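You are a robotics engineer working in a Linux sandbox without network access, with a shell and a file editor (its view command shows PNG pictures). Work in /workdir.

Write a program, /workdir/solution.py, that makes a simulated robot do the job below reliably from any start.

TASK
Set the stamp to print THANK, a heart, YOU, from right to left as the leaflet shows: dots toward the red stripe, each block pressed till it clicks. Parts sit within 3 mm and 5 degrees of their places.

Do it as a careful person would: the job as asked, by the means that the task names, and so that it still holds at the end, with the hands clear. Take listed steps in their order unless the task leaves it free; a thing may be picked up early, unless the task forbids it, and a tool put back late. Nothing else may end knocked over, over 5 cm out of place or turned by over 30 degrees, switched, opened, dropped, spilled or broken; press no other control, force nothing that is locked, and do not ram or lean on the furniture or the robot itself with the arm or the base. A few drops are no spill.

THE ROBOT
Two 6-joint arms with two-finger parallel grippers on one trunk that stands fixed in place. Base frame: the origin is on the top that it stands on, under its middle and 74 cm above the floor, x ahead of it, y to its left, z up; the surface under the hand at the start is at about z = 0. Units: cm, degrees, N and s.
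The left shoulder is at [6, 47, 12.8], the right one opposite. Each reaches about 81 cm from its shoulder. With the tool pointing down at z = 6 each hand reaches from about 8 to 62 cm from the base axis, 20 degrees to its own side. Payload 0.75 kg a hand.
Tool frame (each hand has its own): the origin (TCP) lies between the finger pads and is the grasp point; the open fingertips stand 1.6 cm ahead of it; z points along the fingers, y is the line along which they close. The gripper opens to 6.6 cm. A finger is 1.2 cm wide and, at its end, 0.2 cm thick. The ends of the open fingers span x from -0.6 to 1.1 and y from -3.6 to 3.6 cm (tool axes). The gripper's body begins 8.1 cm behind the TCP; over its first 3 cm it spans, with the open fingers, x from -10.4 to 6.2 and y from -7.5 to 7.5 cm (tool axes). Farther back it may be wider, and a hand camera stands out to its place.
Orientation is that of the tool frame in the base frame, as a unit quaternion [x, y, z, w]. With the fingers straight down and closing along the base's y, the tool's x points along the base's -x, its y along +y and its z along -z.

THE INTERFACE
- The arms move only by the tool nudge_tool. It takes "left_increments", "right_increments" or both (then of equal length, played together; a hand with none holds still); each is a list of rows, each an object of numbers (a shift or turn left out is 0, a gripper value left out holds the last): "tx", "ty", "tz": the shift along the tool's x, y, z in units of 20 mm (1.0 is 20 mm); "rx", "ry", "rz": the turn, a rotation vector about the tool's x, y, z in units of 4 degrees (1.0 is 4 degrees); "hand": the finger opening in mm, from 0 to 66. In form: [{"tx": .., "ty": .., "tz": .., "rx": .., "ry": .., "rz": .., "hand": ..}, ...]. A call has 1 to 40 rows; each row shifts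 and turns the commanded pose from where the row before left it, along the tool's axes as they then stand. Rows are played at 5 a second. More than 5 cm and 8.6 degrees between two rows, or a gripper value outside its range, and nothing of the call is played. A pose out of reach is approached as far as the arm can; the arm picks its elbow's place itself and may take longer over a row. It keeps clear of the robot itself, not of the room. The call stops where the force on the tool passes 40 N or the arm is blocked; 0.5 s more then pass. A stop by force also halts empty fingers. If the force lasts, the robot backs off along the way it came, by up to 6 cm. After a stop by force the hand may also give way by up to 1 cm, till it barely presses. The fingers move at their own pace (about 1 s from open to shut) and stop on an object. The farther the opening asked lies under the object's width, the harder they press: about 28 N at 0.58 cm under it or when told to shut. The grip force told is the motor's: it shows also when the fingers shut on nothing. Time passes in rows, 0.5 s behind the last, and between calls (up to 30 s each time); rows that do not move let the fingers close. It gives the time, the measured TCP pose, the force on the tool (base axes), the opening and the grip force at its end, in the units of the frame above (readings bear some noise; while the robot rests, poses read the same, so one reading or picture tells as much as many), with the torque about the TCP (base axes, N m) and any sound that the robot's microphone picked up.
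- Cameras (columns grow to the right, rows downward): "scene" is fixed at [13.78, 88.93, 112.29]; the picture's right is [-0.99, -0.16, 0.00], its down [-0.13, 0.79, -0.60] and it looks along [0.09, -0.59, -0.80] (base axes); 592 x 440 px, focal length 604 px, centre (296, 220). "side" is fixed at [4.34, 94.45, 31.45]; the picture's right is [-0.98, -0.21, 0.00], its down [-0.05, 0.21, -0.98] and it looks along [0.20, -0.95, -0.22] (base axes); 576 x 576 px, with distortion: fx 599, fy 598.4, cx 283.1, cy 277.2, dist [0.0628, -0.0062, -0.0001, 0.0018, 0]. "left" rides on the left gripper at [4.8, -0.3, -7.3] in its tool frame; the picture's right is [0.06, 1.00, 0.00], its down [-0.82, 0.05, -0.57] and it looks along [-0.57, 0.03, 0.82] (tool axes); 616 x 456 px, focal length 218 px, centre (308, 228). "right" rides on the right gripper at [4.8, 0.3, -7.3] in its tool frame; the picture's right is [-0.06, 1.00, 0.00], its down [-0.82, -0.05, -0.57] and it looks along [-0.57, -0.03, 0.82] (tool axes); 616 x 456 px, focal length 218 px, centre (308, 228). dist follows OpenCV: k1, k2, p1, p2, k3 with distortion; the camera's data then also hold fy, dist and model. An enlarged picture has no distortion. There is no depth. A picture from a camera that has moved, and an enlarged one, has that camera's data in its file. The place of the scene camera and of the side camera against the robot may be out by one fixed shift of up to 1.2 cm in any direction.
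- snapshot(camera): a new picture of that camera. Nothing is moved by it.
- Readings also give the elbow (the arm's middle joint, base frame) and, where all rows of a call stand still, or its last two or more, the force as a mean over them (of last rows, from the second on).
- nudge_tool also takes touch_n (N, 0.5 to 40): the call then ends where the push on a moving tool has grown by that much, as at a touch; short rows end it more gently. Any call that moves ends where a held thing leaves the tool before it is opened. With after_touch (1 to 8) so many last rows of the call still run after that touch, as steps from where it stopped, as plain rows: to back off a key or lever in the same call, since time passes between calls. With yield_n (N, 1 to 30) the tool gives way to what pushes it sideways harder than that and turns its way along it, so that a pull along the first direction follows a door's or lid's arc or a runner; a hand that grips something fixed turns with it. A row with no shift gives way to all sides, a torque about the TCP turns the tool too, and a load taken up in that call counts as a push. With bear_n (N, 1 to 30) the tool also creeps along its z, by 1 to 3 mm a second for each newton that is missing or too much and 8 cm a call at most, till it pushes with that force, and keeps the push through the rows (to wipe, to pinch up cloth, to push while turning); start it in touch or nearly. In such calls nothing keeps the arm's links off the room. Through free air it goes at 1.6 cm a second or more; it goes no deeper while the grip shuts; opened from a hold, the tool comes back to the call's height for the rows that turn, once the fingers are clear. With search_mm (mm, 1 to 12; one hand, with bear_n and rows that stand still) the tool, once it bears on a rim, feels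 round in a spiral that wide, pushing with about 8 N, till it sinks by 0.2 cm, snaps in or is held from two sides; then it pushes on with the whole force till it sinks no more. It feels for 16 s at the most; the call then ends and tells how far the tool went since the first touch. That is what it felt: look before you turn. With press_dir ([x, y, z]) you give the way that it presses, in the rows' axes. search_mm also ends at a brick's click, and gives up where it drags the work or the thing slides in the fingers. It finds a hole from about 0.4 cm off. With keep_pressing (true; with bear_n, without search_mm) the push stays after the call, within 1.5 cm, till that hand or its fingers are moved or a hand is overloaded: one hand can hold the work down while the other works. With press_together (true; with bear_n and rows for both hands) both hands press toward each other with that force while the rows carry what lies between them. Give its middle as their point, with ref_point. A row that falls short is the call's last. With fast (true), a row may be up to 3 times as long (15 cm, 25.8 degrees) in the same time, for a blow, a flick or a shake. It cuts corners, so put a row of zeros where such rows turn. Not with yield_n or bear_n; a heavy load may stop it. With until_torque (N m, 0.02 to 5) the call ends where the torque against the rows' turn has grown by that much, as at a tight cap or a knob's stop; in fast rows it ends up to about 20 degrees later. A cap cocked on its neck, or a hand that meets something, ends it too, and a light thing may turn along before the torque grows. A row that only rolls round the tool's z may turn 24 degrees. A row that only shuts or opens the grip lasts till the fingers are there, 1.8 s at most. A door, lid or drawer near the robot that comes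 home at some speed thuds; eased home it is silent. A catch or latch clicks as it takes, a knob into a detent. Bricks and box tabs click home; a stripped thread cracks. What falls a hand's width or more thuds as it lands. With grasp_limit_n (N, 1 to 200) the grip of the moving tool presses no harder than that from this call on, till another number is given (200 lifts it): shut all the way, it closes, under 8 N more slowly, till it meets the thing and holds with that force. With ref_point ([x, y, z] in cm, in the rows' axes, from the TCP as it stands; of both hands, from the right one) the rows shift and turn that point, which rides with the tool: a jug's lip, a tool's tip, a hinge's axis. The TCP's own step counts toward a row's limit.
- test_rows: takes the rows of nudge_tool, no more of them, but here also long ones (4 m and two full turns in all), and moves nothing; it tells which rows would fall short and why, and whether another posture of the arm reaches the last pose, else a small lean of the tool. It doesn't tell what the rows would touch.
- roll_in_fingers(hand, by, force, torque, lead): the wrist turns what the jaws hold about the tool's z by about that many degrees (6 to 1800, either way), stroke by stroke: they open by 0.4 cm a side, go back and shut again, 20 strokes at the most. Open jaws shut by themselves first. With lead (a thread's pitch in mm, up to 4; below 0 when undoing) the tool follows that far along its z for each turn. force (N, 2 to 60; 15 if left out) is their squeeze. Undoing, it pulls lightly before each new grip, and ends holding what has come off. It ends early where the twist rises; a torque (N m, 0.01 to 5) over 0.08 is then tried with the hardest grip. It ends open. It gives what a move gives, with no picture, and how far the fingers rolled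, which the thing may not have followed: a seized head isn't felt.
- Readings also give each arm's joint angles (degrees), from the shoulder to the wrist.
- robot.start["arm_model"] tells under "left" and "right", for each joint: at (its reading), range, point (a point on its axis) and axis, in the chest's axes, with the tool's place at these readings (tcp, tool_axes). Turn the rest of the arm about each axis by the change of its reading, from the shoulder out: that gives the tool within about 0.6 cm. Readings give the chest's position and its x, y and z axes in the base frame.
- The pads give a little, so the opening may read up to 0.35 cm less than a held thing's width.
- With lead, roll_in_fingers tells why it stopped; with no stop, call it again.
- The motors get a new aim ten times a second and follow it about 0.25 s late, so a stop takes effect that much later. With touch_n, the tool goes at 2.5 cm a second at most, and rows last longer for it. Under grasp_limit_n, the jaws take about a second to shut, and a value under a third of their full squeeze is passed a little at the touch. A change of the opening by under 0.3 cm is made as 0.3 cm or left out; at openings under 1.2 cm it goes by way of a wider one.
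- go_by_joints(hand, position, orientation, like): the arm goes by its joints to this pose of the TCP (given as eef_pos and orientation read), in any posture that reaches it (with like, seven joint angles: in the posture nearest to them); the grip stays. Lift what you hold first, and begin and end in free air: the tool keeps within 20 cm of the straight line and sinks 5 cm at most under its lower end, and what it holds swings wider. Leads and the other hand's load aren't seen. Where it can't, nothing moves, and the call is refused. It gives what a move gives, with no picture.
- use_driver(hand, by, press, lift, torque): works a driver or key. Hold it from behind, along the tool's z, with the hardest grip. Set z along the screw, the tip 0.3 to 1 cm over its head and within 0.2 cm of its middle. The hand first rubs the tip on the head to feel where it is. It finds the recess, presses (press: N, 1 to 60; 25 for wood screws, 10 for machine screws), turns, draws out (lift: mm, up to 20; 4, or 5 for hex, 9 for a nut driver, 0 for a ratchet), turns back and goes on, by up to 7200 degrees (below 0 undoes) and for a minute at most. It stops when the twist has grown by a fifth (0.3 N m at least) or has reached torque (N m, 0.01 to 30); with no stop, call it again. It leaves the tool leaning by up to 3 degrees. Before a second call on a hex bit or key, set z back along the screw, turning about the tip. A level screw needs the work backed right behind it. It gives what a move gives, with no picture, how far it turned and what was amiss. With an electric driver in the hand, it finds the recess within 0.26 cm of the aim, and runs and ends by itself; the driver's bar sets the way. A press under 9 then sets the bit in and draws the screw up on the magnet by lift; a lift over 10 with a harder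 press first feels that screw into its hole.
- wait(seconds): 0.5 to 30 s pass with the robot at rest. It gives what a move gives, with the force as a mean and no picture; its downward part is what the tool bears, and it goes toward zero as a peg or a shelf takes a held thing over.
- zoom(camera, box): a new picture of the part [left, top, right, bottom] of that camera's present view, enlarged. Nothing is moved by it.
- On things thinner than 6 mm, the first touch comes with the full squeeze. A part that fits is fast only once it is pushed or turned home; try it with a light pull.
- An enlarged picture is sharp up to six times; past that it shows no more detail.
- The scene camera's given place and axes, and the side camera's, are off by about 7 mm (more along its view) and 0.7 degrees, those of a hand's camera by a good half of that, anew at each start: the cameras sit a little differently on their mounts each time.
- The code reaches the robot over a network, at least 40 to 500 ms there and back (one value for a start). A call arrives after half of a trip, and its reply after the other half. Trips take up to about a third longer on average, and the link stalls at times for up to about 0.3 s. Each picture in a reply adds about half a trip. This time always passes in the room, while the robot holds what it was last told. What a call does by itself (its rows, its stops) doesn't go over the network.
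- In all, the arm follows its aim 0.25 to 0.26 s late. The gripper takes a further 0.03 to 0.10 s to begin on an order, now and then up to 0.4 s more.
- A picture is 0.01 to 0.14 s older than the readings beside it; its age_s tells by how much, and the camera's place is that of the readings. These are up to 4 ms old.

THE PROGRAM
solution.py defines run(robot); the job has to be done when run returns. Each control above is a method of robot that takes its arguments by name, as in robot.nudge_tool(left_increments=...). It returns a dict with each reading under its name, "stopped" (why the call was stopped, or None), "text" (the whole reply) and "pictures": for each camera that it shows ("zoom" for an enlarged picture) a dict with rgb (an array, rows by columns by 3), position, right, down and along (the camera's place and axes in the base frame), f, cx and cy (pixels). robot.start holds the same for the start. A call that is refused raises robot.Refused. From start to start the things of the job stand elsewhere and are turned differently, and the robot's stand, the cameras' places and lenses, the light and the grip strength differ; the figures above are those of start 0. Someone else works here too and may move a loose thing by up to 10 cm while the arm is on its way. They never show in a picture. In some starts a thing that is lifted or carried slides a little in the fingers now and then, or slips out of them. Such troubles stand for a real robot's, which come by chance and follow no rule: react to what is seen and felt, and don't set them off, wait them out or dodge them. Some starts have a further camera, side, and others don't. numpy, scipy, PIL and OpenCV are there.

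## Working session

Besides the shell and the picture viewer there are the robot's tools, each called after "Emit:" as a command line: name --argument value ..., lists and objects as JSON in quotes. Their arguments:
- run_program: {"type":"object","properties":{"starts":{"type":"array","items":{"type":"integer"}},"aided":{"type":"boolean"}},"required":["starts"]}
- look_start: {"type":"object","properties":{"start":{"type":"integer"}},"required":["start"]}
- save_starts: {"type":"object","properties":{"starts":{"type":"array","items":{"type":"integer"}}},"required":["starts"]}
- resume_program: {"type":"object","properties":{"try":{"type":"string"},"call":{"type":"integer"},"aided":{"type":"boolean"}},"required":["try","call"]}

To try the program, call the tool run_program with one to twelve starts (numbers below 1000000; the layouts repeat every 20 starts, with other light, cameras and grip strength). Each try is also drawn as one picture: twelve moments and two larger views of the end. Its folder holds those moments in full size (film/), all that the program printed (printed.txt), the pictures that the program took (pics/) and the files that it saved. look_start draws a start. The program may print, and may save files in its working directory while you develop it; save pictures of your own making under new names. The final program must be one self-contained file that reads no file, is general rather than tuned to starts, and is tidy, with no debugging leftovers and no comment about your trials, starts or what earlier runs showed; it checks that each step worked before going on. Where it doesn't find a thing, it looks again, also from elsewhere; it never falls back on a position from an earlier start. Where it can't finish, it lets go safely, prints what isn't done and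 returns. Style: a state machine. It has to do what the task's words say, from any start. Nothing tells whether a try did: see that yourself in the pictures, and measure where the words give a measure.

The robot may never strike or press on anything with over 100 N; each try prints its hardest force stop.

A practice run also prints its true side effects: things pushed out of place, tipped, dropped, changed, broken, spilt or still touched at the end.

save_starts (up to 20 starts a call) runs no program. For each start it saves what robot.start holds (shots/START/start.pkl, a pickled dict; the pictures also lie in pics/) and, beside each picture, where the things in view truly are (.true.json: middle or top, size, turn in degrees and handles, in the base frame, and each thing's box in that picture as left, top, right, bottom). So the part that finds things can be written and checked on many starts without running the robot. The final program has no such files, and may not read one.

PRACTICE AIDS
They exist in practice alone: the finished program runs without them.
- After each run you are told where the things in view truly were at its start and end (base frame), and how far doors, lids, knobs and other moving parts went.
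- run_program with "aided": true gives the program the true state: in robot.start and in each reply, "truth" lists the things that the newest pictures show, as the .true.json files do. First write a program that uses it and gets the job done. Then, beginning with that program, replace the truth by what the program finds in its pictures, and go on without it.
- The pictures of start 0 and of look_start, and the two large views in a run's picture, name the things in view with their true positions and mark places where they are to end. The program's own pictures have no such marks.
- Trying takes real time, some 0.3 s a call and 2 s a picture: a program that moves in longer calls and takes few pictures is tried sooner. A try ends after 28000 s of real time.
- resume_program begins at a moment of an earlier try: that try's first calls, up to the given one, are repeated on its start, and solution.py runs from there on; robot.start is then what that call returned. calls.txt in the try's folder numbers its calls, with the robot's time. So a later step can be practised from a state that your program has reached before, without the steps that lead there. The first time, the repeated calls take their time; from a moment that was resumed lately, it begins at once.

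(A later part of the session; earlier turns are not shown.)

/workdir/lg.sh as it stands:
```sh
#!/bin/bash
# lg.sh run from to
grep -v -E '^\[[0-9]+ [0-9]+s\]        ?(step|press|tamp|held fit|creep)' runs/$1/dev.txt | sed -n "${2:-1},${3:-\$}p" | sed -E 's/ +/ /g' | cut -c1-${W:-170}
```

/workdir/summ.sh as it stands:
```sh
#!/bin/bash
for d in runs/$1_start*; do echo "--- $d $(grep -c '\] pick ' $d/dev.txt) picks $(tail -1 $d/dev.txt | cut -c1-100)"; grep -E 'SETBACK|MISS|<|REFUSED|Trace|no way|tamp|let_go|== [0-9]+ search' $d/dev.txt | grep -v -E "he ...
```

Emit:
run_program --starts '[72,73,74,75,76,77,78,79,80,81,82,83]' --aided false

```text
start 72: the program ran to its end; ended at 1513 s after 1085 calls; force stops 0; side effects: none; picture: runs/018_start72/film.png
truly, at the start (base frame, cm): letter a block middle [27.5, 25.7, 2.3], turned -90.0 degrees; heart type block middle [32.1, 7.8, 1.7], turned -164.0 degrees; letter k block middle [23.1, 29.0, 1.7], turned 148.0 degrees; letter n block middle [15.4, 8.8, 1.7], turned -176.0 degrees; letter h block middle [32.5, -17.6, 1.7], turned 161.0 degrees; letter o block middle [27.8, -22.1, 1.7], turned 59.0 degrees; letter t block middle [29.7, -28.9, 1.7], turned -79.0 degrees; letter u block middle [13.4, -19.5, 0.9], turned 172.0 degrees; letter y block middle [16.0, -26.9, 1.7], turned 155.0 degrees; blue project board middle [31.5, -2.0, 0.4], turned -90.0 degrees; letter e block middle [27.5, 20.5, 2.3], turned -90.0 degrees; brown type holder middle [23.0, -2.0, 1.9], turned -90.0 degrees; letter v block middle [20.0, -24.5, 2.3], turned -90.0 degrees; letter l block middle [20.0, 20.5, 2.3], turned -90.0 degrees; stamp leaflet middle [61.0, -5.3, 13.3], turned -88.0 degrees
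truly, at the end (base frame, cm): letter a block middle [23.1, -6.9, 3.5], turned -90.0 degrees; heart type block middle [23.2, -0.3, 3.5], turned -90.0 degrees; letter k block middle [23.1, -2.5, 3.5], turned -90.0 degrees; letter n block middle [23.1, -4.7, 3.5], turned -90.0 degrees; letter h block middle [23.1, -9.1, 3.5], turned -90.0 degrees; letter o block middle [23.2, 4.1, 3.5], turned -90.0 degrees; letter t block middle [23.1, -11.3, 3.5], turned -91.0 degrees; letter u block middle [23.2, 6.3, 3.5], turned -90.0 degrees; letter y block middle [23.2, 1.9, 3.5], turned -90.0 degrees; letter v block middle [20.0, -24.5, 2.3], turned -90.0 degrees; letter e block middle [27.5, 20.5, 2.3], turned -90.0 degrees; letter l block middle [20.0, 20.5, 2.3], turned -90.0 degrees
real 1877 cpu 150 views 259 All nine blocks are set and have clicked.

start 73: the program ran to its end; ended at 1312 s after 995 calls; force stops 0; side effects: none; picture: runs/018_start73/film.png
truly, at the start (base frame, cm): letter a block middle [32.5, 30.7, 2.3], turned -90.0 degrees; heart type block middle [37.0, 14.0, 1.7], turned 143.0 degrees; letter k block middle [20.1, 29.8, 1.7], turned 164.0 degrees; letter n block middle [20.3, 11.2, 1.7], turned -166.0 degrees; letter h block middle [37.5, -14.8, 1.7], turned 1.0 degrees; letter o block middle [33.6, -20.2, 1.7], turned 157.0 degrees; letter t block middle [39.4, -31.4, 1.7], turned 129.0 degrees; letter u block middle [27.7, -12.7, 1.7], turned 41.0 degrees; letter y block middle [24.3, -32.0, 1.7], turned -109.0 degrees; letter e block middle [32.5, 25.5, 2.3], turned -90.0 degrees; letter v block middle [25.0, -19.5, 2.3], turned -90.0 degrees; letter l block middle [25.0, 25.5, 2.3], turned -90.0 degrees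; brown type holder middle [28.0, 3.0, 1.9], turned -90.0 degrees; blue project board middle [36.5, 3.0, 0.4], turned -90.0 degrees; stamp leaflet middle [67.5, 1.9, 13.3], turned -91.0 degrees
truly, at the end (base frame, cm): letter a block middle [28.2, -1.5, 3.5], turned -90.0 degrees; heart type block middle [28.1, 5.1, 3.5], turned -90.0 degrees; letter k block middle [28.2, 2.9, 3.5], turned -90.0 degrees; letter n block middle [28.2, 0.7, 3.5], turned -90.0 degrees; letter h block middle [28.2, -3.7, 3.5], turned -90.0 degrees; letter o block middle [28.1, 9.5, 3.5], turned -90.0 degrees; letter t block middle [28.2, -5.9, 3.5], turned -90.0 degrees; letter u block middle [28.1, 11.7, 3.5], turned -90.0 degrees; letter y block middle [28.1, 7.3, 3.5], turned -90.0 degrees; letter e block middle [32.5, 25.5, 2.3], turned -90.0 degrees; letter l block middle [25.0, 25.5, 2.3], turned -90.0 degrees; letter v block middle [25.0, -19.5, 2.3], turned -90.0 degrees; brown type holder middle [28.2, 2.9, 1.9], turned -90.0 degrees
real 1664 cpu 151 views 242 All nine blocks are set and have clicked.

start 74: the program ran to its end; ended at 1461 s after 1028 calls; force stops 0; side effects: none; picture: runs/018_start74/film.png
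truly, at the start (base frame, cm): letter a block middle [32.7, 29.8, 1.7], turned -89.0 degrees; heart type block middle [36.9, 16.7, 1.7], turned 22.0 degrees; letter k block middle [22.6, 26.1, 1.7], turned -173.0 degrees; letter n block middle [28.7, 14.3, 1.7], turned -124.0 degrees; letter h block middle [32.5, -19.3, 2.3], turned -90.0 degrees; letter o block middle [36.0, -22.9, 1.7], turned -116.0 degrees; letter t block middle [32.6, -35.1, 1.7], turned 129.0 degrees; letter u block middle [17.3, -19.3, 0.9], turned 117.0 degrees; letter y block middle [17.7, -30.2, 0.9], turned 69.0 degrees; brown type holder middle [28.0, -2.0, 1.9], turned -90.0 degrees; letter v block middle [25.0, -24.5, 2.3], turned -90.0 degrees; blue project board middle [36.5, -2.0, 0.4], turned -90.0 degrees; letter e block middle [32.5, 20.5, 2.3], turned -90.0 degrees; letter l block middle [25.0, 20.5, 2.3], turned -90.0 degrees; stamp leaflet middle [66.5, -7.7, 13.3], turned -94.0 degrees
truly, at the end (base frame, cm): letter a block middle [28.2, -6.4, 3.5], turned -90.0 degrees; heart type block middle [28.2, 0.2, 3.5], turned -90.0 degrees; letter k block middle [28.2, -2.0, 3.5], turned -90.0 degrees; letter n block middle [28.2, -4.2, 3.5], turned -90.0 degrees; letter h block middle [28.2, -8.6, 3.5], turned -90.0 degrees; letter o block middle [28.2, 4.6, 3.5], turned -90.0 degrees; letter t block middle [28.2, -10.8, 3.5], turned -90.0 degrees; letter u block middle [28.2, 6.8, 3.5], turned -90.0 degrees; letter y block middle [28.2, 2.4, 3.5], turned -90.0 degrees; letter v block middle [25.0, -24.5, 2.3], turned -90.0 degrees; letter e block middle [32.5, 20.5, 2.3], turned -90.0 degrees; letter l block middle [25.0, 20.5, 2.3], turned -90.0 degrees
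real 1765 cpu 196 views 247 All nine blocks are set and have clicked.

start 75: the program ran to its end; ended at 1434 s after 938 calls; force stops 0; side effects: none; picture: runs/018_start75/film.png
truly, at the start (base frame, cm): letter a block middle [40.5, 30.0, 1.7], turned -102.0 degrees; heart type block middle [32.5, 20.3, 2.3], turned -90.0 degrees; letter k block middle [24.8, 37.4, 1.7], turned -62.0 degrees; letter n block middle [21.1, 20.6, 1.7], turned 138.0 degrees; letter h block middle [35.6, -10.2, 1.7], turned -97.0 degrees; letter o block middle [36.5, -20.4, 1.7], turned 49.0 degrees; letter t block middle [32.5, -24.7, 2.3], turned -90.0 degrees; letter u block middle [18.8, -16.8, 1.3], turned -174.0 degrees; letter y block middle [18.0, -27.6, 0.9], turned 105.0 degrees; letter v block middle [25.0, -19.5, 2.3], turned -90.0 degrees; letter e block middle [32.5, 25.5, 2.3], turned -90.0 degrees; brown type holder middle [28.0, 3.0, 1.9], turned -90.0 degrees; letter l block middle [25.0, 25.5, 2.3], turned -90.0 degrees; blue project board middle [36.5, 3.0, 0.4], turned -90.0 degrees; stamp leaflet middle [65.3, 11.4, 13.3], turned -91.0 degrees
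truly, at the end (base frame, cm): letter a block middle [28.2, -1.8, 3.5], turned -90.0 degrees; heart type block middle [28.2, 4.8, 3.5], turned -90.0 degrees; letter k block middle [28.2, 2.6, 3.5], turned -90.0 degrees; letter n block middle [28.2, 0.4, 3.5], turned -90.0 degrees; letter h block middle [28.2, -4.0, 3.5], turned -90.0 degrees; letter o block middle [28.2, 9.2, 3.5], turned -90.0 degrees; letter t block middle [28.2, -6.2, 3.5], turned -90.0 degrees; letter u block middle [28.2, 11.4, 3.5], turned -90.0 degrees; letter y block middle [28.2, 7.0, 3.5], turned -90.0 degrees; letter e block middle [32.5, 25.5, 2.3], turned -90.0 degrees; letter l block middle [25.0, 25.5, 2.3], turned -90.0 degrees; letter v block middle [25.0, -19.5, 2.3], turned -90.0 degrees
real 1696 cpu 142 views 222 All nine blocks are set and have clicked.

start 76: the program ran to its end; ended at 1243 s after 978 calls; force stops 0; side effects: none; picture: runs/018_start76/film.png
truly, at the start (base frame, cm): letter a block middle [42.4, 30.8, 1.7], turned -143.0 degrees; heart type block middle [34.6, 15.2, 1.7], turned -144.0 degrees; letter k block middle [23.5, 35.5, 1.7], turned 95.0 degrees; letter n block middle [19.5, 22.8, 1.6], turned -180.0 degrees; letter h block middle [34.1, -7.2, 1.7], turned -57.0 degrees; letter o block middle [34.5, -21.1, 1.7], turned 137.0 degrees; letter t block middle [34.3, -29.3, 1.7], turned -80.0 degrees; letter u block middle [16.0, -13.9, 0.9], turned 99.0 degrees; letter y block middle [23.0, -26.5, 1.7], turned -128.0 degrees; letter v block middle [25.0, -19.5, 2.3], turned -90.0 degrees; brown type holder middle [28.0, 3.0, 1.9], turned -90.0 degrees; letter e block middle [32.5, 25.5, 2.3], turned -90.0 degrees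; blue project board middle [36.5, 3.0, 0.4], turned -90.0 degrees; letter l block middle [25.0, 25.5, 2.3], turned -90.0 degrees; stamp leaflet middle [67.7, 3.9, 13.3], turned -88.0 degrees
truly, at the end (base frame, cm): letter a block middle [28.2, -1.7, 3.5], turned -90.0 degrees; heart type block middle [28.2, 4.9, 3.5], turned -90.0 degrees; letter k block middle [28.2, 2.7, 3.5], turned -90.0 degrees; letter n block middle [28.2, 0.5, 3.5], turned -90.0 degrees; letter h block middle [28.2, -3.9, 3.5], turned -90.0 degrees; letter o block middle [28.2, 9.3, 3.5], turned -90.0 degrees; letter t block middle [28.2, -6.1, 3.5], turned -90.0 degrees; letter u block middle [28.2, 11.5, 3.5], turned -90.0 degrees; letter y block middle [28.2, 7.1, 3.5], turned -90.0 degrees; letter e block middle [32.5, 25.5, 2.3], turned -90.0 degrees; letter l block middle [25.0, 25.5, 2.3], turned -90.0 degrees; letter v block middle [25.0, -19.5, 2.3], turned -90.0 degrees
real 1567 cpu 129 views 233 All nine blocks are set and have clicked.

start 77: the program ran to its end; ended at 1485 s after 1089 calls; force stops 0; side effects: none; picture: runs/018_start77/film.png
truly, at the start (base frame, cm): letter a block middle [32.1, 27.0, 1.7], turned -57.0 degrees; heart type block middle [37.5, 18.0, 1.7], turned 82.0 degrees; letter k block middle [18.4, 30.5, 1.3], turned -180.0 degrees; letter n block middle [20.3, 11.6, 1.7], turned 158.0 degrees; letter h block middle [36.5, -17.6, 1.7], turned -38.0 degrees; letter o block middle [33.0, -29.3, 1.7], turned -108.0 degrees; letter t block middle [35.1, -33.6, 1.7], turned -94.0 degrees; letter u block middle [28.0, -15.8, 1.7], turned -120.0 degrees; letter y block middle [21.0, -31.8, 1.7], turned 152.0 degrees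; letter v block middle [25.0, -24.5, 2.3], turned -90.0 degrees; brown type holder middle [28.0, -2.0, 1.9], turned -90.0 degrees; blue project board middle [36.5, -2.0, 0.4], turned -90.0 degrees; letter l block middle [25.0, 20.5, 2.3], turned -90.0 degrees; letter e block middle [32.5, 20.5, 2.3], turned -90.0 degrees; stamp leaflet middle [66.4, -0.2, 13.3], turned -92.0 degrees
truly, at the end (base frame, cm): letter a block middle [28.3, -6.4, 3.5], turned -90.0 degrees; heart type block middle [28.2, 0.2, 3.5], turned -90.0 degrees; letter k block middle [28.3, -2.0, 3.5], turned -90.0 degrees; letter n block middle [28.3, -4.2, 3.5], turned -90.0 degrees; letter h block middle [28.3, -8.6, 3.5], turned -90.0 degrees; letter o block middle [28.2, 4.6, 3.5], turned -90.0 degrees; letter t block middle [28.3, -10.8, 3.5], turned -90.0 degrees; letter u block middle [28.2, 6.8, 3.5], turned -90.0 degrees; letter y block middle [28.2, 2.4, 3.5], turned -90.0 degrees; letter v block middle [25.0, -24.5, 2.3], turned -90.0 degrees; letter e block middle [32.5, 20.5, 2.3], turned -90.0 degrees; letter l block middle [25.0, 20.5, 2.3], turned -90.0 degrees
real 1773 cpu 168 views 256 All nine blocks are set and have clicked.

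start 78: the program ran to its end; ended at 1275 s after 929 calls; force stops 0; side effects: none; picture: runs/018_start78/film.png
truly, at the start (base frame, cm): letter a block middle [24.7, 29.6, 1.7], turned -156.0 degrees; heart type block middle [22.5, 20.3, 2.3], turned -90.0 degrees; letter k block middle [12.5, 36.3, 1.7], turned 19.0 degrees; letter n block middle [5.6, 21.4, 0.9], turned -60.0 degrees; letter h block middle [24.1, -15.1, 1.7], turned -50.0 degrees; letter o block middle [22.5, -19.5, 2.3], turned -90.0 degrees; letter t block middle [27.7, -25.6, 1.7], turned -43.0 degrees; letter u block middle [15.5, -11.2, 1.7], turned 92.0 degrees; letter y block middle [8.7, -22.6, 0.9], turned -91.0 degrees; letter e block middle [22.5, 25.5, 2.3], turned -90.0 degrees; blue project board middle [26.5, 3.0, 0.4], turned -90.0 degrees; letter l block middle [15.0, 25.5, 2.3], turned -90.0 degrees; brown type holder middle [18.0, 3.0, 1.9], turned -90.0 degrees; stamp leaflet middle [56.7, 6.6, 13.3], turned -90.0 degrees; letter v block middle [15.0, -19.5, 2.3], turned -90.0 degrees
truly, at the end (base frame, cm): letter a block middle [18.1, -1.7, 3.5], turned -90.0 degrees; heart type block middle [18.0, 4.9, 3.5], turned -90.0 degrees; letter k block middle [18.0, 2.7, 3.5], turned -90.0 degrees; letter n block middle [18.0, 0.5, 3.5], turned -90.0 degrees; letter h block middle [18.1, -3.9, 3.5], turned -90.0 degrees; letter o block middle [18.0, 9.3, 3.5], turned -90.0 degrees; letter t block middle [18.1, -6.1, 3.5], turned -90.0 degrees; letter u block middle [18.0, 11.5, 3.5], turned -90.0 degrees; letter y block middle [18.0, 7.1, 3.5], turned -90.0 degrees; letter e block middle [22.5, 25.5, 2.3], turned -90.0 degrees; letter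 l block middle [15.0, 25.5, 2.3], turned -90.0 degrees; letter v block middle [15.0, -19.5, 2.3], turned -90.0 degrees
real 1560 cpu 126 views 220 All nine blocks are set and have clicked.

start 79: the program ran to its end; ended at 1300 s after 896 calls; force stops 0; side effects: none; picture: runs/018_start79/film.png
truly, at the start (base frame, cm): letter a block middle [30.1, 27.6, 1.7], turned 148.0 degrees; heart type block middle [24.8, 10.9, 1.7], turned -137.0 degrees; letter k block middle [11.1, 31.2, 1.7], turned -167.0 degrees; letter n block middle [10.4, 21.1, 1.7], turned -174.0 degrees; letter h block middle [25.5, -12.0, 1.7], turned -9.0 degrees; letter o block middle [22.9, -21.1, 1.7], turned -110.0 degrees; letter t block middle [22.5, -24.7, 2.3], turned -90.0 degrees; letter u block middle [7.4, -11.4, 0.9], turned -78.0 degrees; letter y block middle [6.4, -26.7, 0.9], turned 99.0 degrees; letter e block middle [22.5, 25.5, 2.3], turned -90.0 degrees; blue project board middle [26.5, 3.0, 0.4], turned -90.0 degrees; stamp leaflet middle [55.4, -1.5, 13.3], turned -87.0 degrees; brown type holder middle [18.0, 3.0, 1.9], turned -90.0 degrees; letter v block middle [15.0, -19.5, 2.3], turned -90.0 degrees; letter l block middle [15.0, 25.5, 2.3], turned -90.0 degrees
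truly, at the end (base frame, cm): letter a block middle [18.1, -1.6, 3.5], turned -90.0 degrees; heart type block middle [18.1, 5.0, 3.5], turned -89.0 degrees; letter k block middle [18.1, 2.8, 3.5], turned -89.0 degrees; letter n block middle [18.1, 0.6, 3.5], turned -90.0 degrees; letter h block middle [18.1, -3.8, 3.5], turned -90.0 degrees; letter o block middle [18.0, 9.4, 3.5], turned -90.0 degrees; letter t block middle [18.1, -6.0, 3.5], turned -90.0 degrees; letter u block middle [18.0, 11.6, 3.5], turned -90.0 degrees; letter y block middle [18.1, 7.2, 3.5], turned -89.0 degrees; letter e block middle [22.5, 25.5, 2.3], turned -90.0 degrees; letter l block middle [15.0, 25.5, 2.3], turned -90.0 degrees; letter v block middle [15.0, -19.5, 2.3], turned -90.0 degrees
real 1576 cpu 135 views 214 All nine blocks are set and have clicked.

start 80: the program ran to its end; ended at 1195 s after 944 calls; force stops 0; side effects: none; picture: runs/018_start80/film.png
truly, at the start (base frame, cm): letter a block middle [35.1, 37.9, 1.7], turned 106.0 degrees; heart type block middle [32.5, 25.3, 2.3], turned -90.0 degrees; letter k block middle [20.5, 42.1, 1.7], turned -161.0 degrees; letter n block middle [28.5, 25.0, 1.7], turned -57.0 degrees; letter h block middle [34.0, -5.6, 1.7], turned 142.0 degrees; letter o block middle [32.5, -14.5, 2.3], turned -90.0 degrees; letter t block middle [32.5, -19.7, 2.3], turned -90.0 degrees; letter u block middle [15.6, -3.3, 0.9], turned 14.0 degrees; letter y block middle [15.3, -20.7, 0.9], turned -148.0 degrees; letter v block middle [25.0, -14.5, 2.3], turned -90.0 degrees; letter e block middle [32.5, 30.5, 2.3], turned -90.0 degrees; letter l block middle [25.0, 30.5, 2.3], turned -90.0 degrees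; brown type holder middle [28.0, 8.0, 1.9], turned -90.0 degrees; blue project board middle [36.5, 8.0, 0.4], turned -90.0 degrees; stamp leaflet middle [66.9, 2.6, 13.3], turned -90.0 degrees
truly, at the end (base frame, cm): letter a block middle [28.1, 3.7, 3.5], turned -90.0 degrees; heart type block middle [28.0, 10.3, 3.5], turned -90.0 degrees; letter k block middle [28.0, 8.1, 3.5], turned -90.0 degrees; letter n block middle [28.1, 5.9, 3.5], turned -90.0 degrees; letter h block middle [28.1, 1.5, 3.5], turned -90.0 degrees; letter o block middle [28.0, 14.7, 3.5], turned -90.0 degrees; letter t block middle [28.1, -0.7, 3.5], turned -90.0 degrees; letter u block middle [28.0, 16.9, 3.5], turned -90.0 degrees; letter y block middle [28.0, 12.5, 3.5], turned -90.0 degrees; letter e block middle [32.5, 30.5, 2.3], turned -90.0 degrees; letter l block middle [25.0, 30.5, 2.3], turned -90.0 degrees; letter v block middle [25.0, -14.5, 2.3], turned -90.0 degrees; brown type holder middle [28.0, 8.1, 1.9], turned -90.0 degrees; blue project board middle [36.5, 8.0, 0.4], turned -90.0 degrees
real 1570 cpu 145 views 231 All nine blocks are set and have clicked.

start 81: the program ran to its end; ended at 1523 s after 1057 calls; force stops 0; side effects: none; picture: runs/018_start81/film.png
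truly, at the start (base frame, cm): letter a block middle [22.5, 30.7, 2.3], turned -90.0 degrees; heart type block middle [22.5, 20.3, 2.3], turned -90.0 degrees; letter k block middle [5.1, 31.3, 0.9], turned -156.0 degrees; letter n block middle [8.0, 20.1, 0.9], turned -158.0 degrees; letter h block middle [25.3, -9.6, 1.7], turned 43.0 degrees; letter o block middle [24.7, -21.2, 1.7], turned -179.0 degrees; letter t block middle [22.8, -30.2, 1.7], turned 115.0 degrees; letter u block middle [6.9, -11.3, 0.9], turned -175.0 degrees; letter y block middle [9.4, -23.2, 1.5], turned -180.0 degrees; blue project board middle [26.5, 3.0, 0.4], turned -90.0 degrees; letter e block middle [22.5, 25.5, 2.3], turned -90.0 degrees; brown type holder middle [18.0, 3.0, 1.9], turned -90.0 degrees; letter v block middle [15.0, -19.5, 2.3], turned -90.0 degrees; letter l block middle [15.0, 25.5, 2.3], turned -90.0 degrees; stamp leaflet middle [55.8, -1.0, 13.3], turned -93.0 degrees
truly, at the end (base frame, cm): letter a block middle [18.1, -1.3, 3.5], turned -90.0 degrees; heart type block middle [18.2, 5.3, 3.5], turned -90.0 degrees; letter k block middle [18.1, 3.1, 3.5], turned -90.0 degrees; letter n block middle [18.1, 0.9, 3.5], turned -90.0 degrees; letter h block middle [18.1, -3.5, 3.5], turned -90.0 degrees; letter o block middle [18.2, 9.7, 3.5], turned -90.0 degrees; letter t block middle [18.1, -5.7, 3.5], turned -90.0 degrees; letter u block middle [18.2, 11.9, 3.5], turned -90.0 degrees; letter y block middle [18.2, 7.5, 3.5], turned -90.0 degrees; letter e block middle [22.5, 25.5, 2.3], turned -90.0 degrees; letter l block middle [15.0, 25.5, 2.3], turned -90.0 degrees; letter v block middle [15.0, -19.5, 2.3], turned -90.0 degrees
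real 1889 cpu 180 views 270 All nine blocks are set and have clicked.

start 82: the program ran to its end; ended at 1432 s after 946 calls; force stops 0; side effects: none; picture: runs/018_start82/film.png
truly, at the start (base frame, cm): letter a block middle [35.7, 29.3, 1.7], turned 66.0 degrees; heart type block middle [27.5, 20.3, 2.3], turned -90.0 degrees; letter k block middle [22.1, 35.7, 1.7], turned 80.0 degrees; letter n block middle [13.1, 22.7, 1.3], turned -143.0 degrees; letter h block middle [27.5, -14.3, 2.3], turned -90.0 degrees; letter o block middle [28.6, -18.5, 1.7], turned 90.0 degrees; letter t block middle [32.4, -21.9, 1.7], turned -79.0 degrees; letter u block middle [13.4, -9.1, 0.9], turned 26.0 degrees; letter y block middle [18.8, -29.4, 1.7], turned -21.0 degrees; letter v block middle [20.0, -19.5, 2.3], turned -90.0 degrees; letter e block middle [27.5, 25.5, 2.3], turned -90.0 degrees; blue project board middle [31.5, 3.0, 0.4], turned -90.0 degrees; letter l block middle [20.0, 25.5, 2.3], turned -90.0 degrees; brown type holder middle [23.0, 3.0, 1.9], turned -90.0 degrees; stamp leaflet middle [60.9, 2.3, 13.3], turned -91.0 degrees
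truly, at the end (base frame, cm): letter a block middle [23.2, -1.6, 3.5], turned -90.0 degrees; heart type block middle [23.2, 5.0, 3.5], turned -90.0 degrees; letter k block middle [23.2, 2.8, 3.5], turned -90.0 degrees; letter n block middle [23.2, 0.6, 3.5], turned -90.0 degrees; letter h block middle [23.2, -3.8, 3.5], turned -90.0 degrees; letter o block middle [23.2, 9.4, 3.5], turned -90.0 degrees; letter t block middle [23.2, -6.0, 3.5], turned -90.0 degrees; letter u block middle [23.1, 11.6, 3.5], turned -90.0 degrees; letter y block middle [23.2, 7.2, 3.5], turned -90.0 degrees; letter e block middle [27.5, 25.5, 2.3], turned -90.0 degrees; letter l block middle [20.0, 25.5, 2.3], turned -90.0 degrees; letter v block middle [20.0, -19.5, 2.3], turned -90.0 degrees
real 1665 cpu 140 views 227 All nine blocks are set and have clicked.

start 83: the program ran to its end; ended at 1304 s after 907 calls; force stops 0; side effects: none; picture: runs/018_start83/film.png
truly, at the start (base frame, cm): letter a block middle [22.5, 25.7, 2.3], turned -90.0 degrees; heart type block middle [22.5, 15.3, 2.3], turned -90.0 degrees; letter k block middle [5.0, 24.4, 0.9], turned -180.0 degrees; letter n block middle [6.0, 8.0, 0.9], turned -158.0 degrees; letter h block middle [26.5, -14.3, 1.7], turned -10.0 degrees; letter o block middle [26.9, -26.7, 1.7], turned 12.0 degrees; letter t block middle [29.1, -32.9, 1.7], turned 91.0 degrees; letter u block middle [17.6, -20.2, 1.7], turned -58.0 degrees; letter y block middle [10.6, -29.0, 1.7], turned -176.0 degrees; blue project board middle [26.5, -2.0, 0.4], turned -90.0 degrees; stamp leaflet middle [56.7, -3.9, 13.3], turned -94.0 degrees; brown type holder middle [18.0, -2.0, 1.9], turned -90.0 degrees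; letter e block middle [22.5, 20.5, 2.3], turned -90.0 degrees; letter l block middle [15.0, 20.5, 2.3], turned -90.0 degrees; letter v block middle [15.0, -24.5, 2.3], turned -90.0 degrees
truly, at the end (base frame, cm): letter a block middle [18.1, -6.3, 3.5], turned -90.0 degrees; heart type block middle [18.1, 0.3, 3.5], turned -90.0 degrees; letter k block middle [18.1, -1.9, 3.5], turned -90.0 degrees; letter n block middle [18.1, -4.1, 3.5], turned -90.0 degrees; letter h block middle [18.1, -8.5, 3.5], turned -90.0 degrees; letter o block middle [18.1, 4.7, 3.5], turned -90.0 degrees; letter t block middle [18.1, -10.7, 3.5], turned -90.0 degrees; letter u block middle [18.1, 6.9, 3.5], turned -90.0 degrees; letter y block middle [18.1, 2.5, 3.5], turned -90.0 degrees; letter e block middle [22.5, 20.5, 2.3], turned -90.0 degrees; letter v block middle [15.0, -24.5, 2.3], turned -90.0 degrees; letter l block middle [15.0, 20.5, 2.3], turned -90.0 degrees
real 1600 cpu 131 views 222 All nine blocks are set and have clicked.
```

```bash
cd /workdir; ./summ.sh 018; cat t26.py; ls start0/pics; ls shots/0 shots/0/pics 2>/dev/null | head -30
```

```text
--- runs/018_start72 23 picks [1085 1513s] PRINT All nine blocks are set and have clicked.
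      5 MISS
      1 no way
--- runs/018_start73 23 picks [995 1312s] PRINT All nine blocks are set and have clicked.
      3 MISS
--- runs/018_start74 22 picks [1028 1461s] PRINT All nine blocks are set and have clicked.
      1 < nudge_tool None ["right hand out of reach, approached as far as the arm can: row 1 (row 1: the arm would meet the robot's body; short by 0.6 cm and 
      1 < nudge_tool None ["right hand out of reach, approached as far as the arm can: row 1 (row 1: the arm would meet the robot's body; short by 0.8 cm and 
      1 < nudge_tool None ["right hand out of reach, approached as far as the arm can: row 1 (row 1: the arm would meet the robot's body; short by 1.1 cm and 
      1 < nudge_tool None ["right hand out of reach, approached as far as the arm can: row 1 (row 1: the arm would meet the robot's body; short by 1.4 cm and 
      1 < nudge_tool None ["right hand out of reach, approached as far as the arm can: row 1 (row 1: the arm would meet the robot's body; short by 1.5 cm and 
      1 < nudge_tool None ["right hand out of reach, approached as far as the arm can: row 2 (row 2: the arm would meet the robot's body; short by 0.6 cm and 
      1 == let_go
      1 == search
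      1 SETBACK pick the fingers didn't close on the block
      1 SETBACK put_down the block isn't in the fingers as it should be
      1 no way
--- runs/018_start75 20 picks [938 1434s] PRINT All nine blocks are set and have clicked.
      1 MISS
--- runs/018_start76 21 picks [978 1243s] PRINT All nine blocks are set and have clicked.
      1 MISS
--- runs/018_start77 26 picks [1089 1485s] PRINT All nine blocks are set and have clicked.
      2 < nudge_tool None ["right hand out of reach, approached as far as the arm can: row 1 (row 1: the arm would meet the robot's body; short by 0.5 cm and 
      1 < nudge_tool None ["right hand out of reach, approached as far as the arm can: row 1 (row 1: the arm would meet the robot's body; short by 0.8 cm and 
      2 MISS
      1 SETBACK pick the fingers didn't close on the block
      2 no way
--- runs/018_start78 21 picks [929 1274s] PRINT All nine blocks are set and have clicked.
      1 MISS
      1 no way
--- runs/018_start79 20 picks [896 1300s] PRINT All nine blocks are set and have clicked.
      1 MISS
      1 no way
--- runs/018_start80 19 picks [944 1196s] PRINT All nine blocks are set and have clicked.
      1 == search
      2 MISS
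--- runs/018_start81 43 picks [1057 1523s] PRINT All nine blocks are set and have clicked.
      3 MISS
      8 no way
--- runs/018_start82 22 picks [946 1432s] PRINT All nine blocks are set and have clicked.
      1 SETBACK pick the fingers didn't close on the block
--- runs/018_start83 23 picks [907 1304s] PRINT All nine blocks are set and have clicked.
from devlib import *
import os
from collections import defaultdict
tot=defaultdict(list)
for d in sorted(glob.glob('runs/%s_start*'%sys.argv[1])):
    run=os.path.basename(d); L=load(run); last=None; out=[]
    for e in L['views']:
        t=e['truth'].get('brown type holder')
        if not t: continue
        c=np.r_[t['centre'][:2],t['yaw']]
        if last is None: first=c
        elif np.abs(c-last).max()>.01:
            names=[s[1] for s in L['states'][laststate:e['state']+1]]
            out.append((thaw(L,laststate).home,'/'.join(n for n in names if n in('enter','press','tamp','pick')),np.round(c-last,1).tolist()))
        last=c; laststate=e['state']
    print(run,last-first,out)
000_left.json
000_left.png
000_right.json
000_right.png
000_scene.json
000_scene.png
000_side.json
000_side.png
shots/0:
pics
start.pkl

shots/0/pics:
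000_left.json
000_left.png
000_left.true.json
000_right.json
000_right.png
000_right.true.json
000_scene.json
000_scene.png
000_scene.true.json
000_side.json
000_side.png
000_side.true.json
```

View /workdir/start0/pics/000_scene.png

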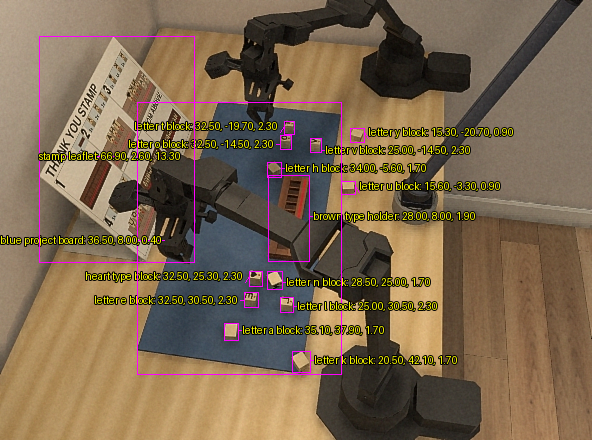

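```bash
cd /workdir; for s in 74 77 82; do echo "=== $s"; grep -n -B22 -A6 "SETBACK" runs/018_start$s/dev.txt | sed -E 's/ +/ /g' | cut -c1-210; done
```

```text
=== 74
472-[691 1009s] < test_rows None ["right hand would fall short: row 33, 34, 35, 36 (row 33: the arm would meet the robot's body; short by 0.6 cm and 4.0 degrees; no clear posture reaches the last pose from here
473-[691 1009s] no way
474-[691 1009s] == 131 pick
475-[691 1009s] pick Y right lean 38 2.4 4.4 2.9 goal [36.67 -6.99 2.2 ]
476-[694 1013s] view 170 Y [ 17.36 -30.43 1.02] [-0.93 -0.37 -0. ] tilt 0 Y
477-[696 1015s] < nudge_tool None ["right hand out of reach, approached as far as the arm can: row 2 (row 2: the arm would meet the robot's body; short by 0.6 cm and 1.0 degrees)"]
478-[697 1015s] near (array([ 0.27, 0.03, -0.11]), 2)
479-[698 1016s] creep [ 0.94 -0.78 -0.41] [-1.5 0.9 2.5]
480-[699 1017s] creep [ 1.24 -0.89 -0.89] [-1.2 -0.7 3.9]
481-[700 1018s] creep [ 0.96 -0.93 -0.74] [-1.8 -0.4 3.3]
482-[701 1019s] creep [ 0.6 1.05 -2.48] [-1.7 -0.3 4.6]
483-[702 1020s] < nudge_tool None ["right hand out of reach, approached as far as the arm can: row 1 (row 1: the arm would meet the robot's body; short by 0.6 cm and 0.0 degrees)"]
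484-[702 1020s] creep [ 0.09 1.92 -7.12] [-1.4 -0.1 4.7]
485-[703 1020s] < nudge_tool None ["right hand out of reach, approached as far as the arm can: row 1 (row 1: the arm would meet the robot's body; short by 0.8 cm and 1.0 degrees)"]
486-[703 1020s] creep [ -0.53 2.86 -11.76] [-1.3 -0.6 4.2]
487-[704 1021s] < nudge_tool None ["right hand out of reach, approached as far as the arm can: row 1 (row 1: the arm would meet the robot's body; short by 1.1 cm and 2.0 degrees)"]
488-[704 1021s] creep [ -1. 3.86 -16.38] [-2.1 -0.2 4.6]
489-[705 1022s] < nudge_tool None ["right hand out of reach, approached as far as the arm can: row 1 (row 1: the arm would meet the robot's body; short by 1.5 cm and 3.0 degrees)"]
490-[705 1022s] creep [ -1.44 4.87 -20.99] [-1.4 -0.6 4. ]
491-[706 1023s] < nudge_tool None ["right hand out of reach, approached as far as the arm can: row 1 (row 1: the arm would meet the robot's body; short by 1.4 cm and 3.0 degrees)"]
492-[706 1023s] creep [ -1.48 4.53 -20.59] [-1.9 0. 3.6]
493-[706 1023s] at [-0.15 0.45 -2.06] gripped 4.37
494:[708 1025s] SETBACK pick the fingers didn't close on the block
495-[708 1025s] == 132 recover
496-[709 1026s] == 134 examine
497-[712 1029s] view 173 Y [ 17.8 -30.33 1.07] [-0.92 -0.4 -0. ] tilt 0 None
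498-[712 1029s] == 137 pick
499-[712 1029s] pick Y right lean 0 2.4 4.4 1.43 goal [36.65 -8.99 1.7 ]
500-[715 1036s] view 174 Y [ 17.6 -30.34 0.72] [-0.92 -0.39 0. ] tilt 0 Y
--
650-[886 1262s] press 1.85 [ 0.62 -0.5 -9.43] [ 1.9 -1.5 14.7] False
651-[887 1263s] < nudge_tool None ['heard: snap']
652-[887 1263s] press 2.1 [ 0.34 -0. -10.33] [ 0.3 0.9 17.1] True
653-[891 1269s] == 167 inspect
654-[891 1269s] SET O
655-[891 1269s] == 170 pick
656-[891 1269s] pick U right lean 38 2.4 4.4 2.39 goal [36.72 3.01 2.2 ]
657-[896 1278s] view 213 U [ 16.96 -19.39 0.66] [ 0.43 -0.9 0. ] tilt 0 None
658-[899 1280s] near (array([ 0. , -0.06, 0.15]), 0)
659-[900 1281s] creep [-2.19 0.92 -1.16] [-3.4 -4.4 2.7]
660-[901 1282s] creep [-2.24 1.06 -0.35] [-3.6 -5.4 3. ]
661-[902 1283s] creep [-1.23 0.5 0.18] [-2.5 -5.1 1.8]
662-[903 1284s] creep [-1.97 0.67 0.81] [-2.2 -3.3 3.4]
663-[904 1285s] creep [-1.09 0.8 0.08] [-3.1 -5.1 0.7]
664-[905 1286s] creep [-1.17 1.12 -0.64] [-3. -4.5 1.9]
665-[906 1287s] creep [ 1.05 -0.56 1.01] [1.7 0.2 3.9]
666-[907 1288s] at [ 0.13 -0.24 0.16] gripped 2.29
667-[908 1290s] == 171 carry_on
668-[909 1290s] held fit 0.81 121 0.5
669-[909 1290s] held 216 [0.07 0.02 1.19] moved [ 0.01 -0.24 -0.05] [-1.69 1.57 -0.53]
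670-[909 1290s] == 172 put_down
671-[914 1302s] held fit 0.69 79 0.57
672:[914 1302s] SETBACK put_down the block isn't in the fingers as it should be
673-[914 1302s] == 173 recover
674-[916 1306s] == 174 carry_on
675-[917 1306s] held fit 0.76 114 0.49
676-[917 1306s] held 219 [0.11 0.01 1.08] moved [ 0.04 -0.01 -0.11] [ 1.74 16.65 0.93]
677-[917 1306s] == 175 put_down
678-[922 1317s] held fit 0.91 160 0.83
=== 77
563-[752 1048s] press 1.6 [ 0.27 -0.28 -8.9 ] [ 1.9 -3.9 10.5] False
564-[753 1049s] press 1.85 [ 0.37 -0.39 -8.89] [ 1.2 -1.1 13.7] False
565-[754 1050s] press 2.1 [ 0.37 -0.49 -8.99] [ 1.7 -1.3 15.9] False
566-[755 1051s] press 2.35 [ 0.47 -0.59 -8.98] [ 1.4 0. 17.2] False
567-[756 1052s] < nudge_tool None ['heard: snap']
568-[756 1052s] press 2.6 [-0.05 -0.59 -9.67] [ 1.1 0.3 18.4] True
569-[760 1057s] == 137 inspect
570-[760 1057s] SET heart
571-[760 1057s] == 140 pick
572-[760 1057s] pick Y right lean 38 2.4 4.4 2.26 goal [36.74 -2.43 2.2 ]
573-[765 1068s] view 184 Y [ 21.27 -31.61 1.68] [-0.06 -1. -0. ] tilt 0 None
574-[768 1070s] near (array([ 0.01, 0.03, -0.01]), 0)
575-[769 1071s] creep [0.36 0.31 0.46] [ 0.8 -1.5 3.8]
576-[770 1072s] creep [ 0.67 0.66 -0.27] [ 0.7 -3. 4.4]
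577-[771 1073s] creep [ 1.34 0.81 -1. ] [ 0.4 -2. 4.5]
578-[772 1074s] < nudge_tool None ["right hand out of reach, approached as far as the arm can: row 1 (row 1: the arm would meet the robot's body; short by 0.5 cm and 0.0 degrees)"]
579-[772 1074s] creep [ 1.37 0.68 -5.66] [ 1. -3. 4.3]
580-[773 1075s] < nudge_tool None ["right hand out of reach, approached as far as the arm can: row 1 (row 1: the arm would meet the robot's body; short by 0.8 cm and 0.0 degrees)"]
581-[773 1075s] creep [ 1.53 0.55 -10.35] [ 1. -2.4 4.1]
582-[774 1076s] < nudge_tool None ["right hand out of reach, approached as far as the arm can: row 1 (row 1: the arm would meet the robot's body; short by 0.5 cm and 0.0 degrees)"]
583-[774 1076s] creep [ 1.46 0.44 -10.27] [ 1.3 -1.3 3.6]
584-[774 1076s] at [ 0.15 0.04 -1.03] gripped 4.38
585:[776 1078s] SETBACK pick the fingers didn't close on the block
586-[776 1078s] == 141 recover
587-[777 1078s] == 143 examine
588-[780 1086s] view 187 Y [ 21.32 -31.67 1.7 ] [-0.05 -1. -0. ] tilt 0 Y
589-[780 1086s] == 146 pick
590-[780 1086s] pick Y right lean 45 2.4 4.4 2.46 goal [36.74 -2.43 2.2 ]
591-[781 1086s] < test_rows None ["right hand would fall short: row 13, 16 (row 13: the arm would meet the robot's body; short by 0.4 cm and 4.0 degrees; no clear posture reaches the last pose from here; it doe
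=== 82
469-[633 972s] == 126 carry_on
470-[634 972s] held fit 0.7 123 0.93
471-[634 972s] held 156 [ 0.18 -0. 1.4 ] moved [-0.02 0.01 0.08] [ 1.3 -1.15 0.75]
472-[634 972s] == 127 put_down
473-[638 980s] held fit 0.83 146 1.12
474-[638 980s] held 158 [0.24 0. 1.29] moved [ 0.05 0. -0.11] [-0.99 0.97 -0.86]
475-[640 984s] creep [-0.68 0.06 -0.36] [0.9 1.2 2.3]
476-[641 985s] creep [-1.55 -1.5 1.42] [-2.7 -2.3 2.9]
477-[642 986s] creep [ 0.53 -0.15 -0.04] [-7.3 -4.6 2.3]
478-[643 988s] creep [ 0.54 -0.04 0.16] [-5.9 -5.4 2.5]
479-[643 988s] down [-0.03 0.04 0.03] [-5.9 -5.4 2.5]
480-[647 992s] view 159 Y [32.17 -5.13 2.23] [ 0. -0. 1.] tilt 0 Y
481-[647 992s] == 130 pick
482-[647 992s] pick Y left lean 0 2.4 4.4 2.42 goal None
483-[652 1004s] view 160 Y [32.13 -5.09 2.12] [0. 0. 1.] tilt 0 Y
484-[655 1006s] near (array([-0.06, 0.08, -0.02]), 0)
485-[656 1008s] creep [-0.09 -0.16 0.88] [ 11.5 -21.1 1.5]
486-[657 1009s] creep [0.27 1.16 0.21] [ 11.1 -20.9 -0.6]
487-[658 1010s] creep [-0.54 0.53 -3.74] [ 7.2 -13.3 -0.4]
488-[659 1012s] creep [0.58 0.54 3.48] [ 4.9 -10.4 1.4]
489-[660 1013s] creep [-0.3 -0.07 -5.98] [-9.3 18.1 -1.3]
490-[660 1013s] at [-0.03 -0.01 -0.6 ] gripped 4.42
491:[662 1015s] SETBACK pick the fingers didn't close on the block
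492-[662 1015s] == 131 recover
493-[663 1016s] == 133 examine
494-[668 1027s] view 163 Y [32.17 -5.12 2.26] [-0. 0. 1.] tilt 0 Y
495-[668 1027s] == 136 pick
496-[668 1027s] pick Y right lean 15 1.8 3.8 0.79 goal [34.17 -1.17 2.2 ]
497-[671 1032s] view 164 Y [32.1 -5.12 2.25] [-0. 0. 1.] tilt 0 Y
```

```bash
cd /workdir; ./lg.sh 018_start74 | awk '/\[891 1269s\] SET O/,0' | head -70; cat t12.py; python3 t12.py 018_start74:907:945
```

```text
[891 1269s] SET O
[891 1269s] == 170 pick
[891 1269s] pick U right lean 38 2.4 4.4 2.39 goal [36.72 3.01 2.2 ]
[896 1278s] view 213 U [ 16.96 -19.39 0.66] [ 0.43 -0.9 0. ] tilt 0 None
[899 1280s] near (array([ 0. , -0.06, 0.15]), 0)
[907 1288s] at [ 0.13 -0.24 0.16] gripped 2.29
[908 1290s] == 171 carry_on
[909 1290s] held 216 [0.07 0.02 1.19] moved [ 0.01 -0.24 -0.05] [-1.69 1.57 -0.53]
[909 1290s] == 172 put_down
[914 1302s] SETBACK put_down the block isn't in the fingers as it should be
[914 1302s] == 173 recover
[916 1306s] == 174 carry_on
[917 1306s] held 219 [0.11 0.01 1.08] moved [ 0.04 -0.01 -0.11] [ 1.74 16.65 0.93]
[917 1306s] == 175 put_down
[922 1317s] held 221 [ 0.14 -0. 0.61] moved [ 0.03 -0.01 -0.47] [-1.16 51.19 -0.98]
[922 1317s] == 176 carry_on
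[923 1317s] held 222 [ 0.14 -0.01 0.62] moved [-0. -0. 0.01] [ 0.05 -0.25 0.01]
[923 1317s] == 177 let_go
[928 1331s] == 179 examine
[931 1333s] view 223 None [ 39.45 -31.87 1.97] [0.9 0.44 0. ] tilt 0 None
[934 1339s] view 224 U [ 39.42 -32. 1.97] [ 0.9 0.43 -0. ] tilt 0 U
[934 1339s] == 182 pick
[934 1339s] pick U right lean 38 2.4 4.4 2.54 goal [36.7 -0.99 2.2 ]
[937 1346s] view 225 U [ 39.45 -31.92 1.92] [0.9 0.43 0. ] tilt 0 None
[940 1348s] near (array([ 0.01, -0. , 0.06]), 0)
[946 1354s] at [-0.01 0.01 -0.03] gripped 2.29
[947 1356s] == 183 carry_on
[948 1356s] held 228 [0.22 0.02 1.54] moved [0.01 0.02 0.1 ] [-2.15 2.55 -0.87]
[948 1356s] == 184 put_down
[952 1364s] held 230 [ 0.2 -0.03 1.6 ] moved [-0.02 -0.04 0.06] [ 4.79 -0.31 1.56]
[960 1374s] down [-0.11 -0.02 0.07] [-7.3 -5.7 2.3]
[964 1379s] view 231 U [36.5 -0.79 2.29] [-0. -0. 1.] tilt 0 None
[964 1379s] == 187 pick
[964 1379s] pick U left lean 0 2.4 4.4 1.59 goal None
[969 1392s] view 232 U [36.55 -1.01 2.26] [-0. 0. 1.] tilt 0 U
[972 1394s] near (array([-0.05, -0.02, 0.02]), 0)
[978 1400s] at [ 0.09 -0.12 0.11] gripped 2.29
[979 1402s] == 188 carry_on
[980 1402s] held 235 [0.1 0. 1.76] moved [ 0. -0.12 0.03] [ 0.02 -1.3 -0.17]
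[980 1402s] == 189 check_holder
[983 1406s] overview [28.19 -2. 2.91] [ -0.19 -0.64 -90.15] 0.96 239
[983 1406s] == 190 line_up
[986 1411s] holder 237 [28.13 -2.09 3.01] [ 0. -0.02 -90.02] 0.98 220
[987 1411s] held 238 [0.11 0. 1.75] moved [ 0.01 -0. -0.01] [-0.07 0.07 -0.06]
[987 1411s] == 191 enter
[995 1419s] holder 239 [28.16 -2.15 3. ] [ 0.04 -0.03 -89.98] 1.0 206
[996 1419s] held 240 [0.12 0. 1.75] moved [ 0. -0. -0.] [-0. 0.02 0.07]
[1002 1425s] == 192 press
[1008 1431s] < nudge_tool None ['heard: snap']
[1012 1437s] == 193 inspect
[1012 1437s] SET U
[1012 1437s] == 195 finish
[1016 1443s] final 242 8 U [0.55 0.01 0.65]
[1016 1443s] final 242 6 Y [ 0.66 -0.07 0.22]
[1016 1443s] final 242 7 O [0.5 0. 0.16]
[1020 1445s] final 244 3 N [-0.77 -0.07 0.07]
[1020 1445s] final 244 4 K [-0.75 -0.03 0.03]
[1020 1445s] final 244 5 heart [-0.6 -0.01 0.37]
[1026 1456s] final 246 0 T [0.54 0.05 0.22]
[1026 1456s] final 246 1 H [0.51 0.05 0.37]
[1026 1456s] final 246 2 A [ 0.53 -0.06 0.7 ]
[1028 1461s] PRINT All nine blocks are set and have clicked.
from devlib import *
ims=[];lab=[]
for a in sys.argv[1:]:
    run,c0,c1=a.split(':'); L=load(run)
    for e in L['views']:
        if int(c0)<=e['call']<=int(c1):
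            v=mkview(e); job=thaw(L,e['state']); im=img(v,.8,False)
            if job.block is not None: drawblock(im,v,job.block.pose)
            ims.append(im); lab.append(f"{run} {e['n']} c{e['call']} {e['by']}")
mont(ims,'v/a.jpg',3,.9,lab)
```

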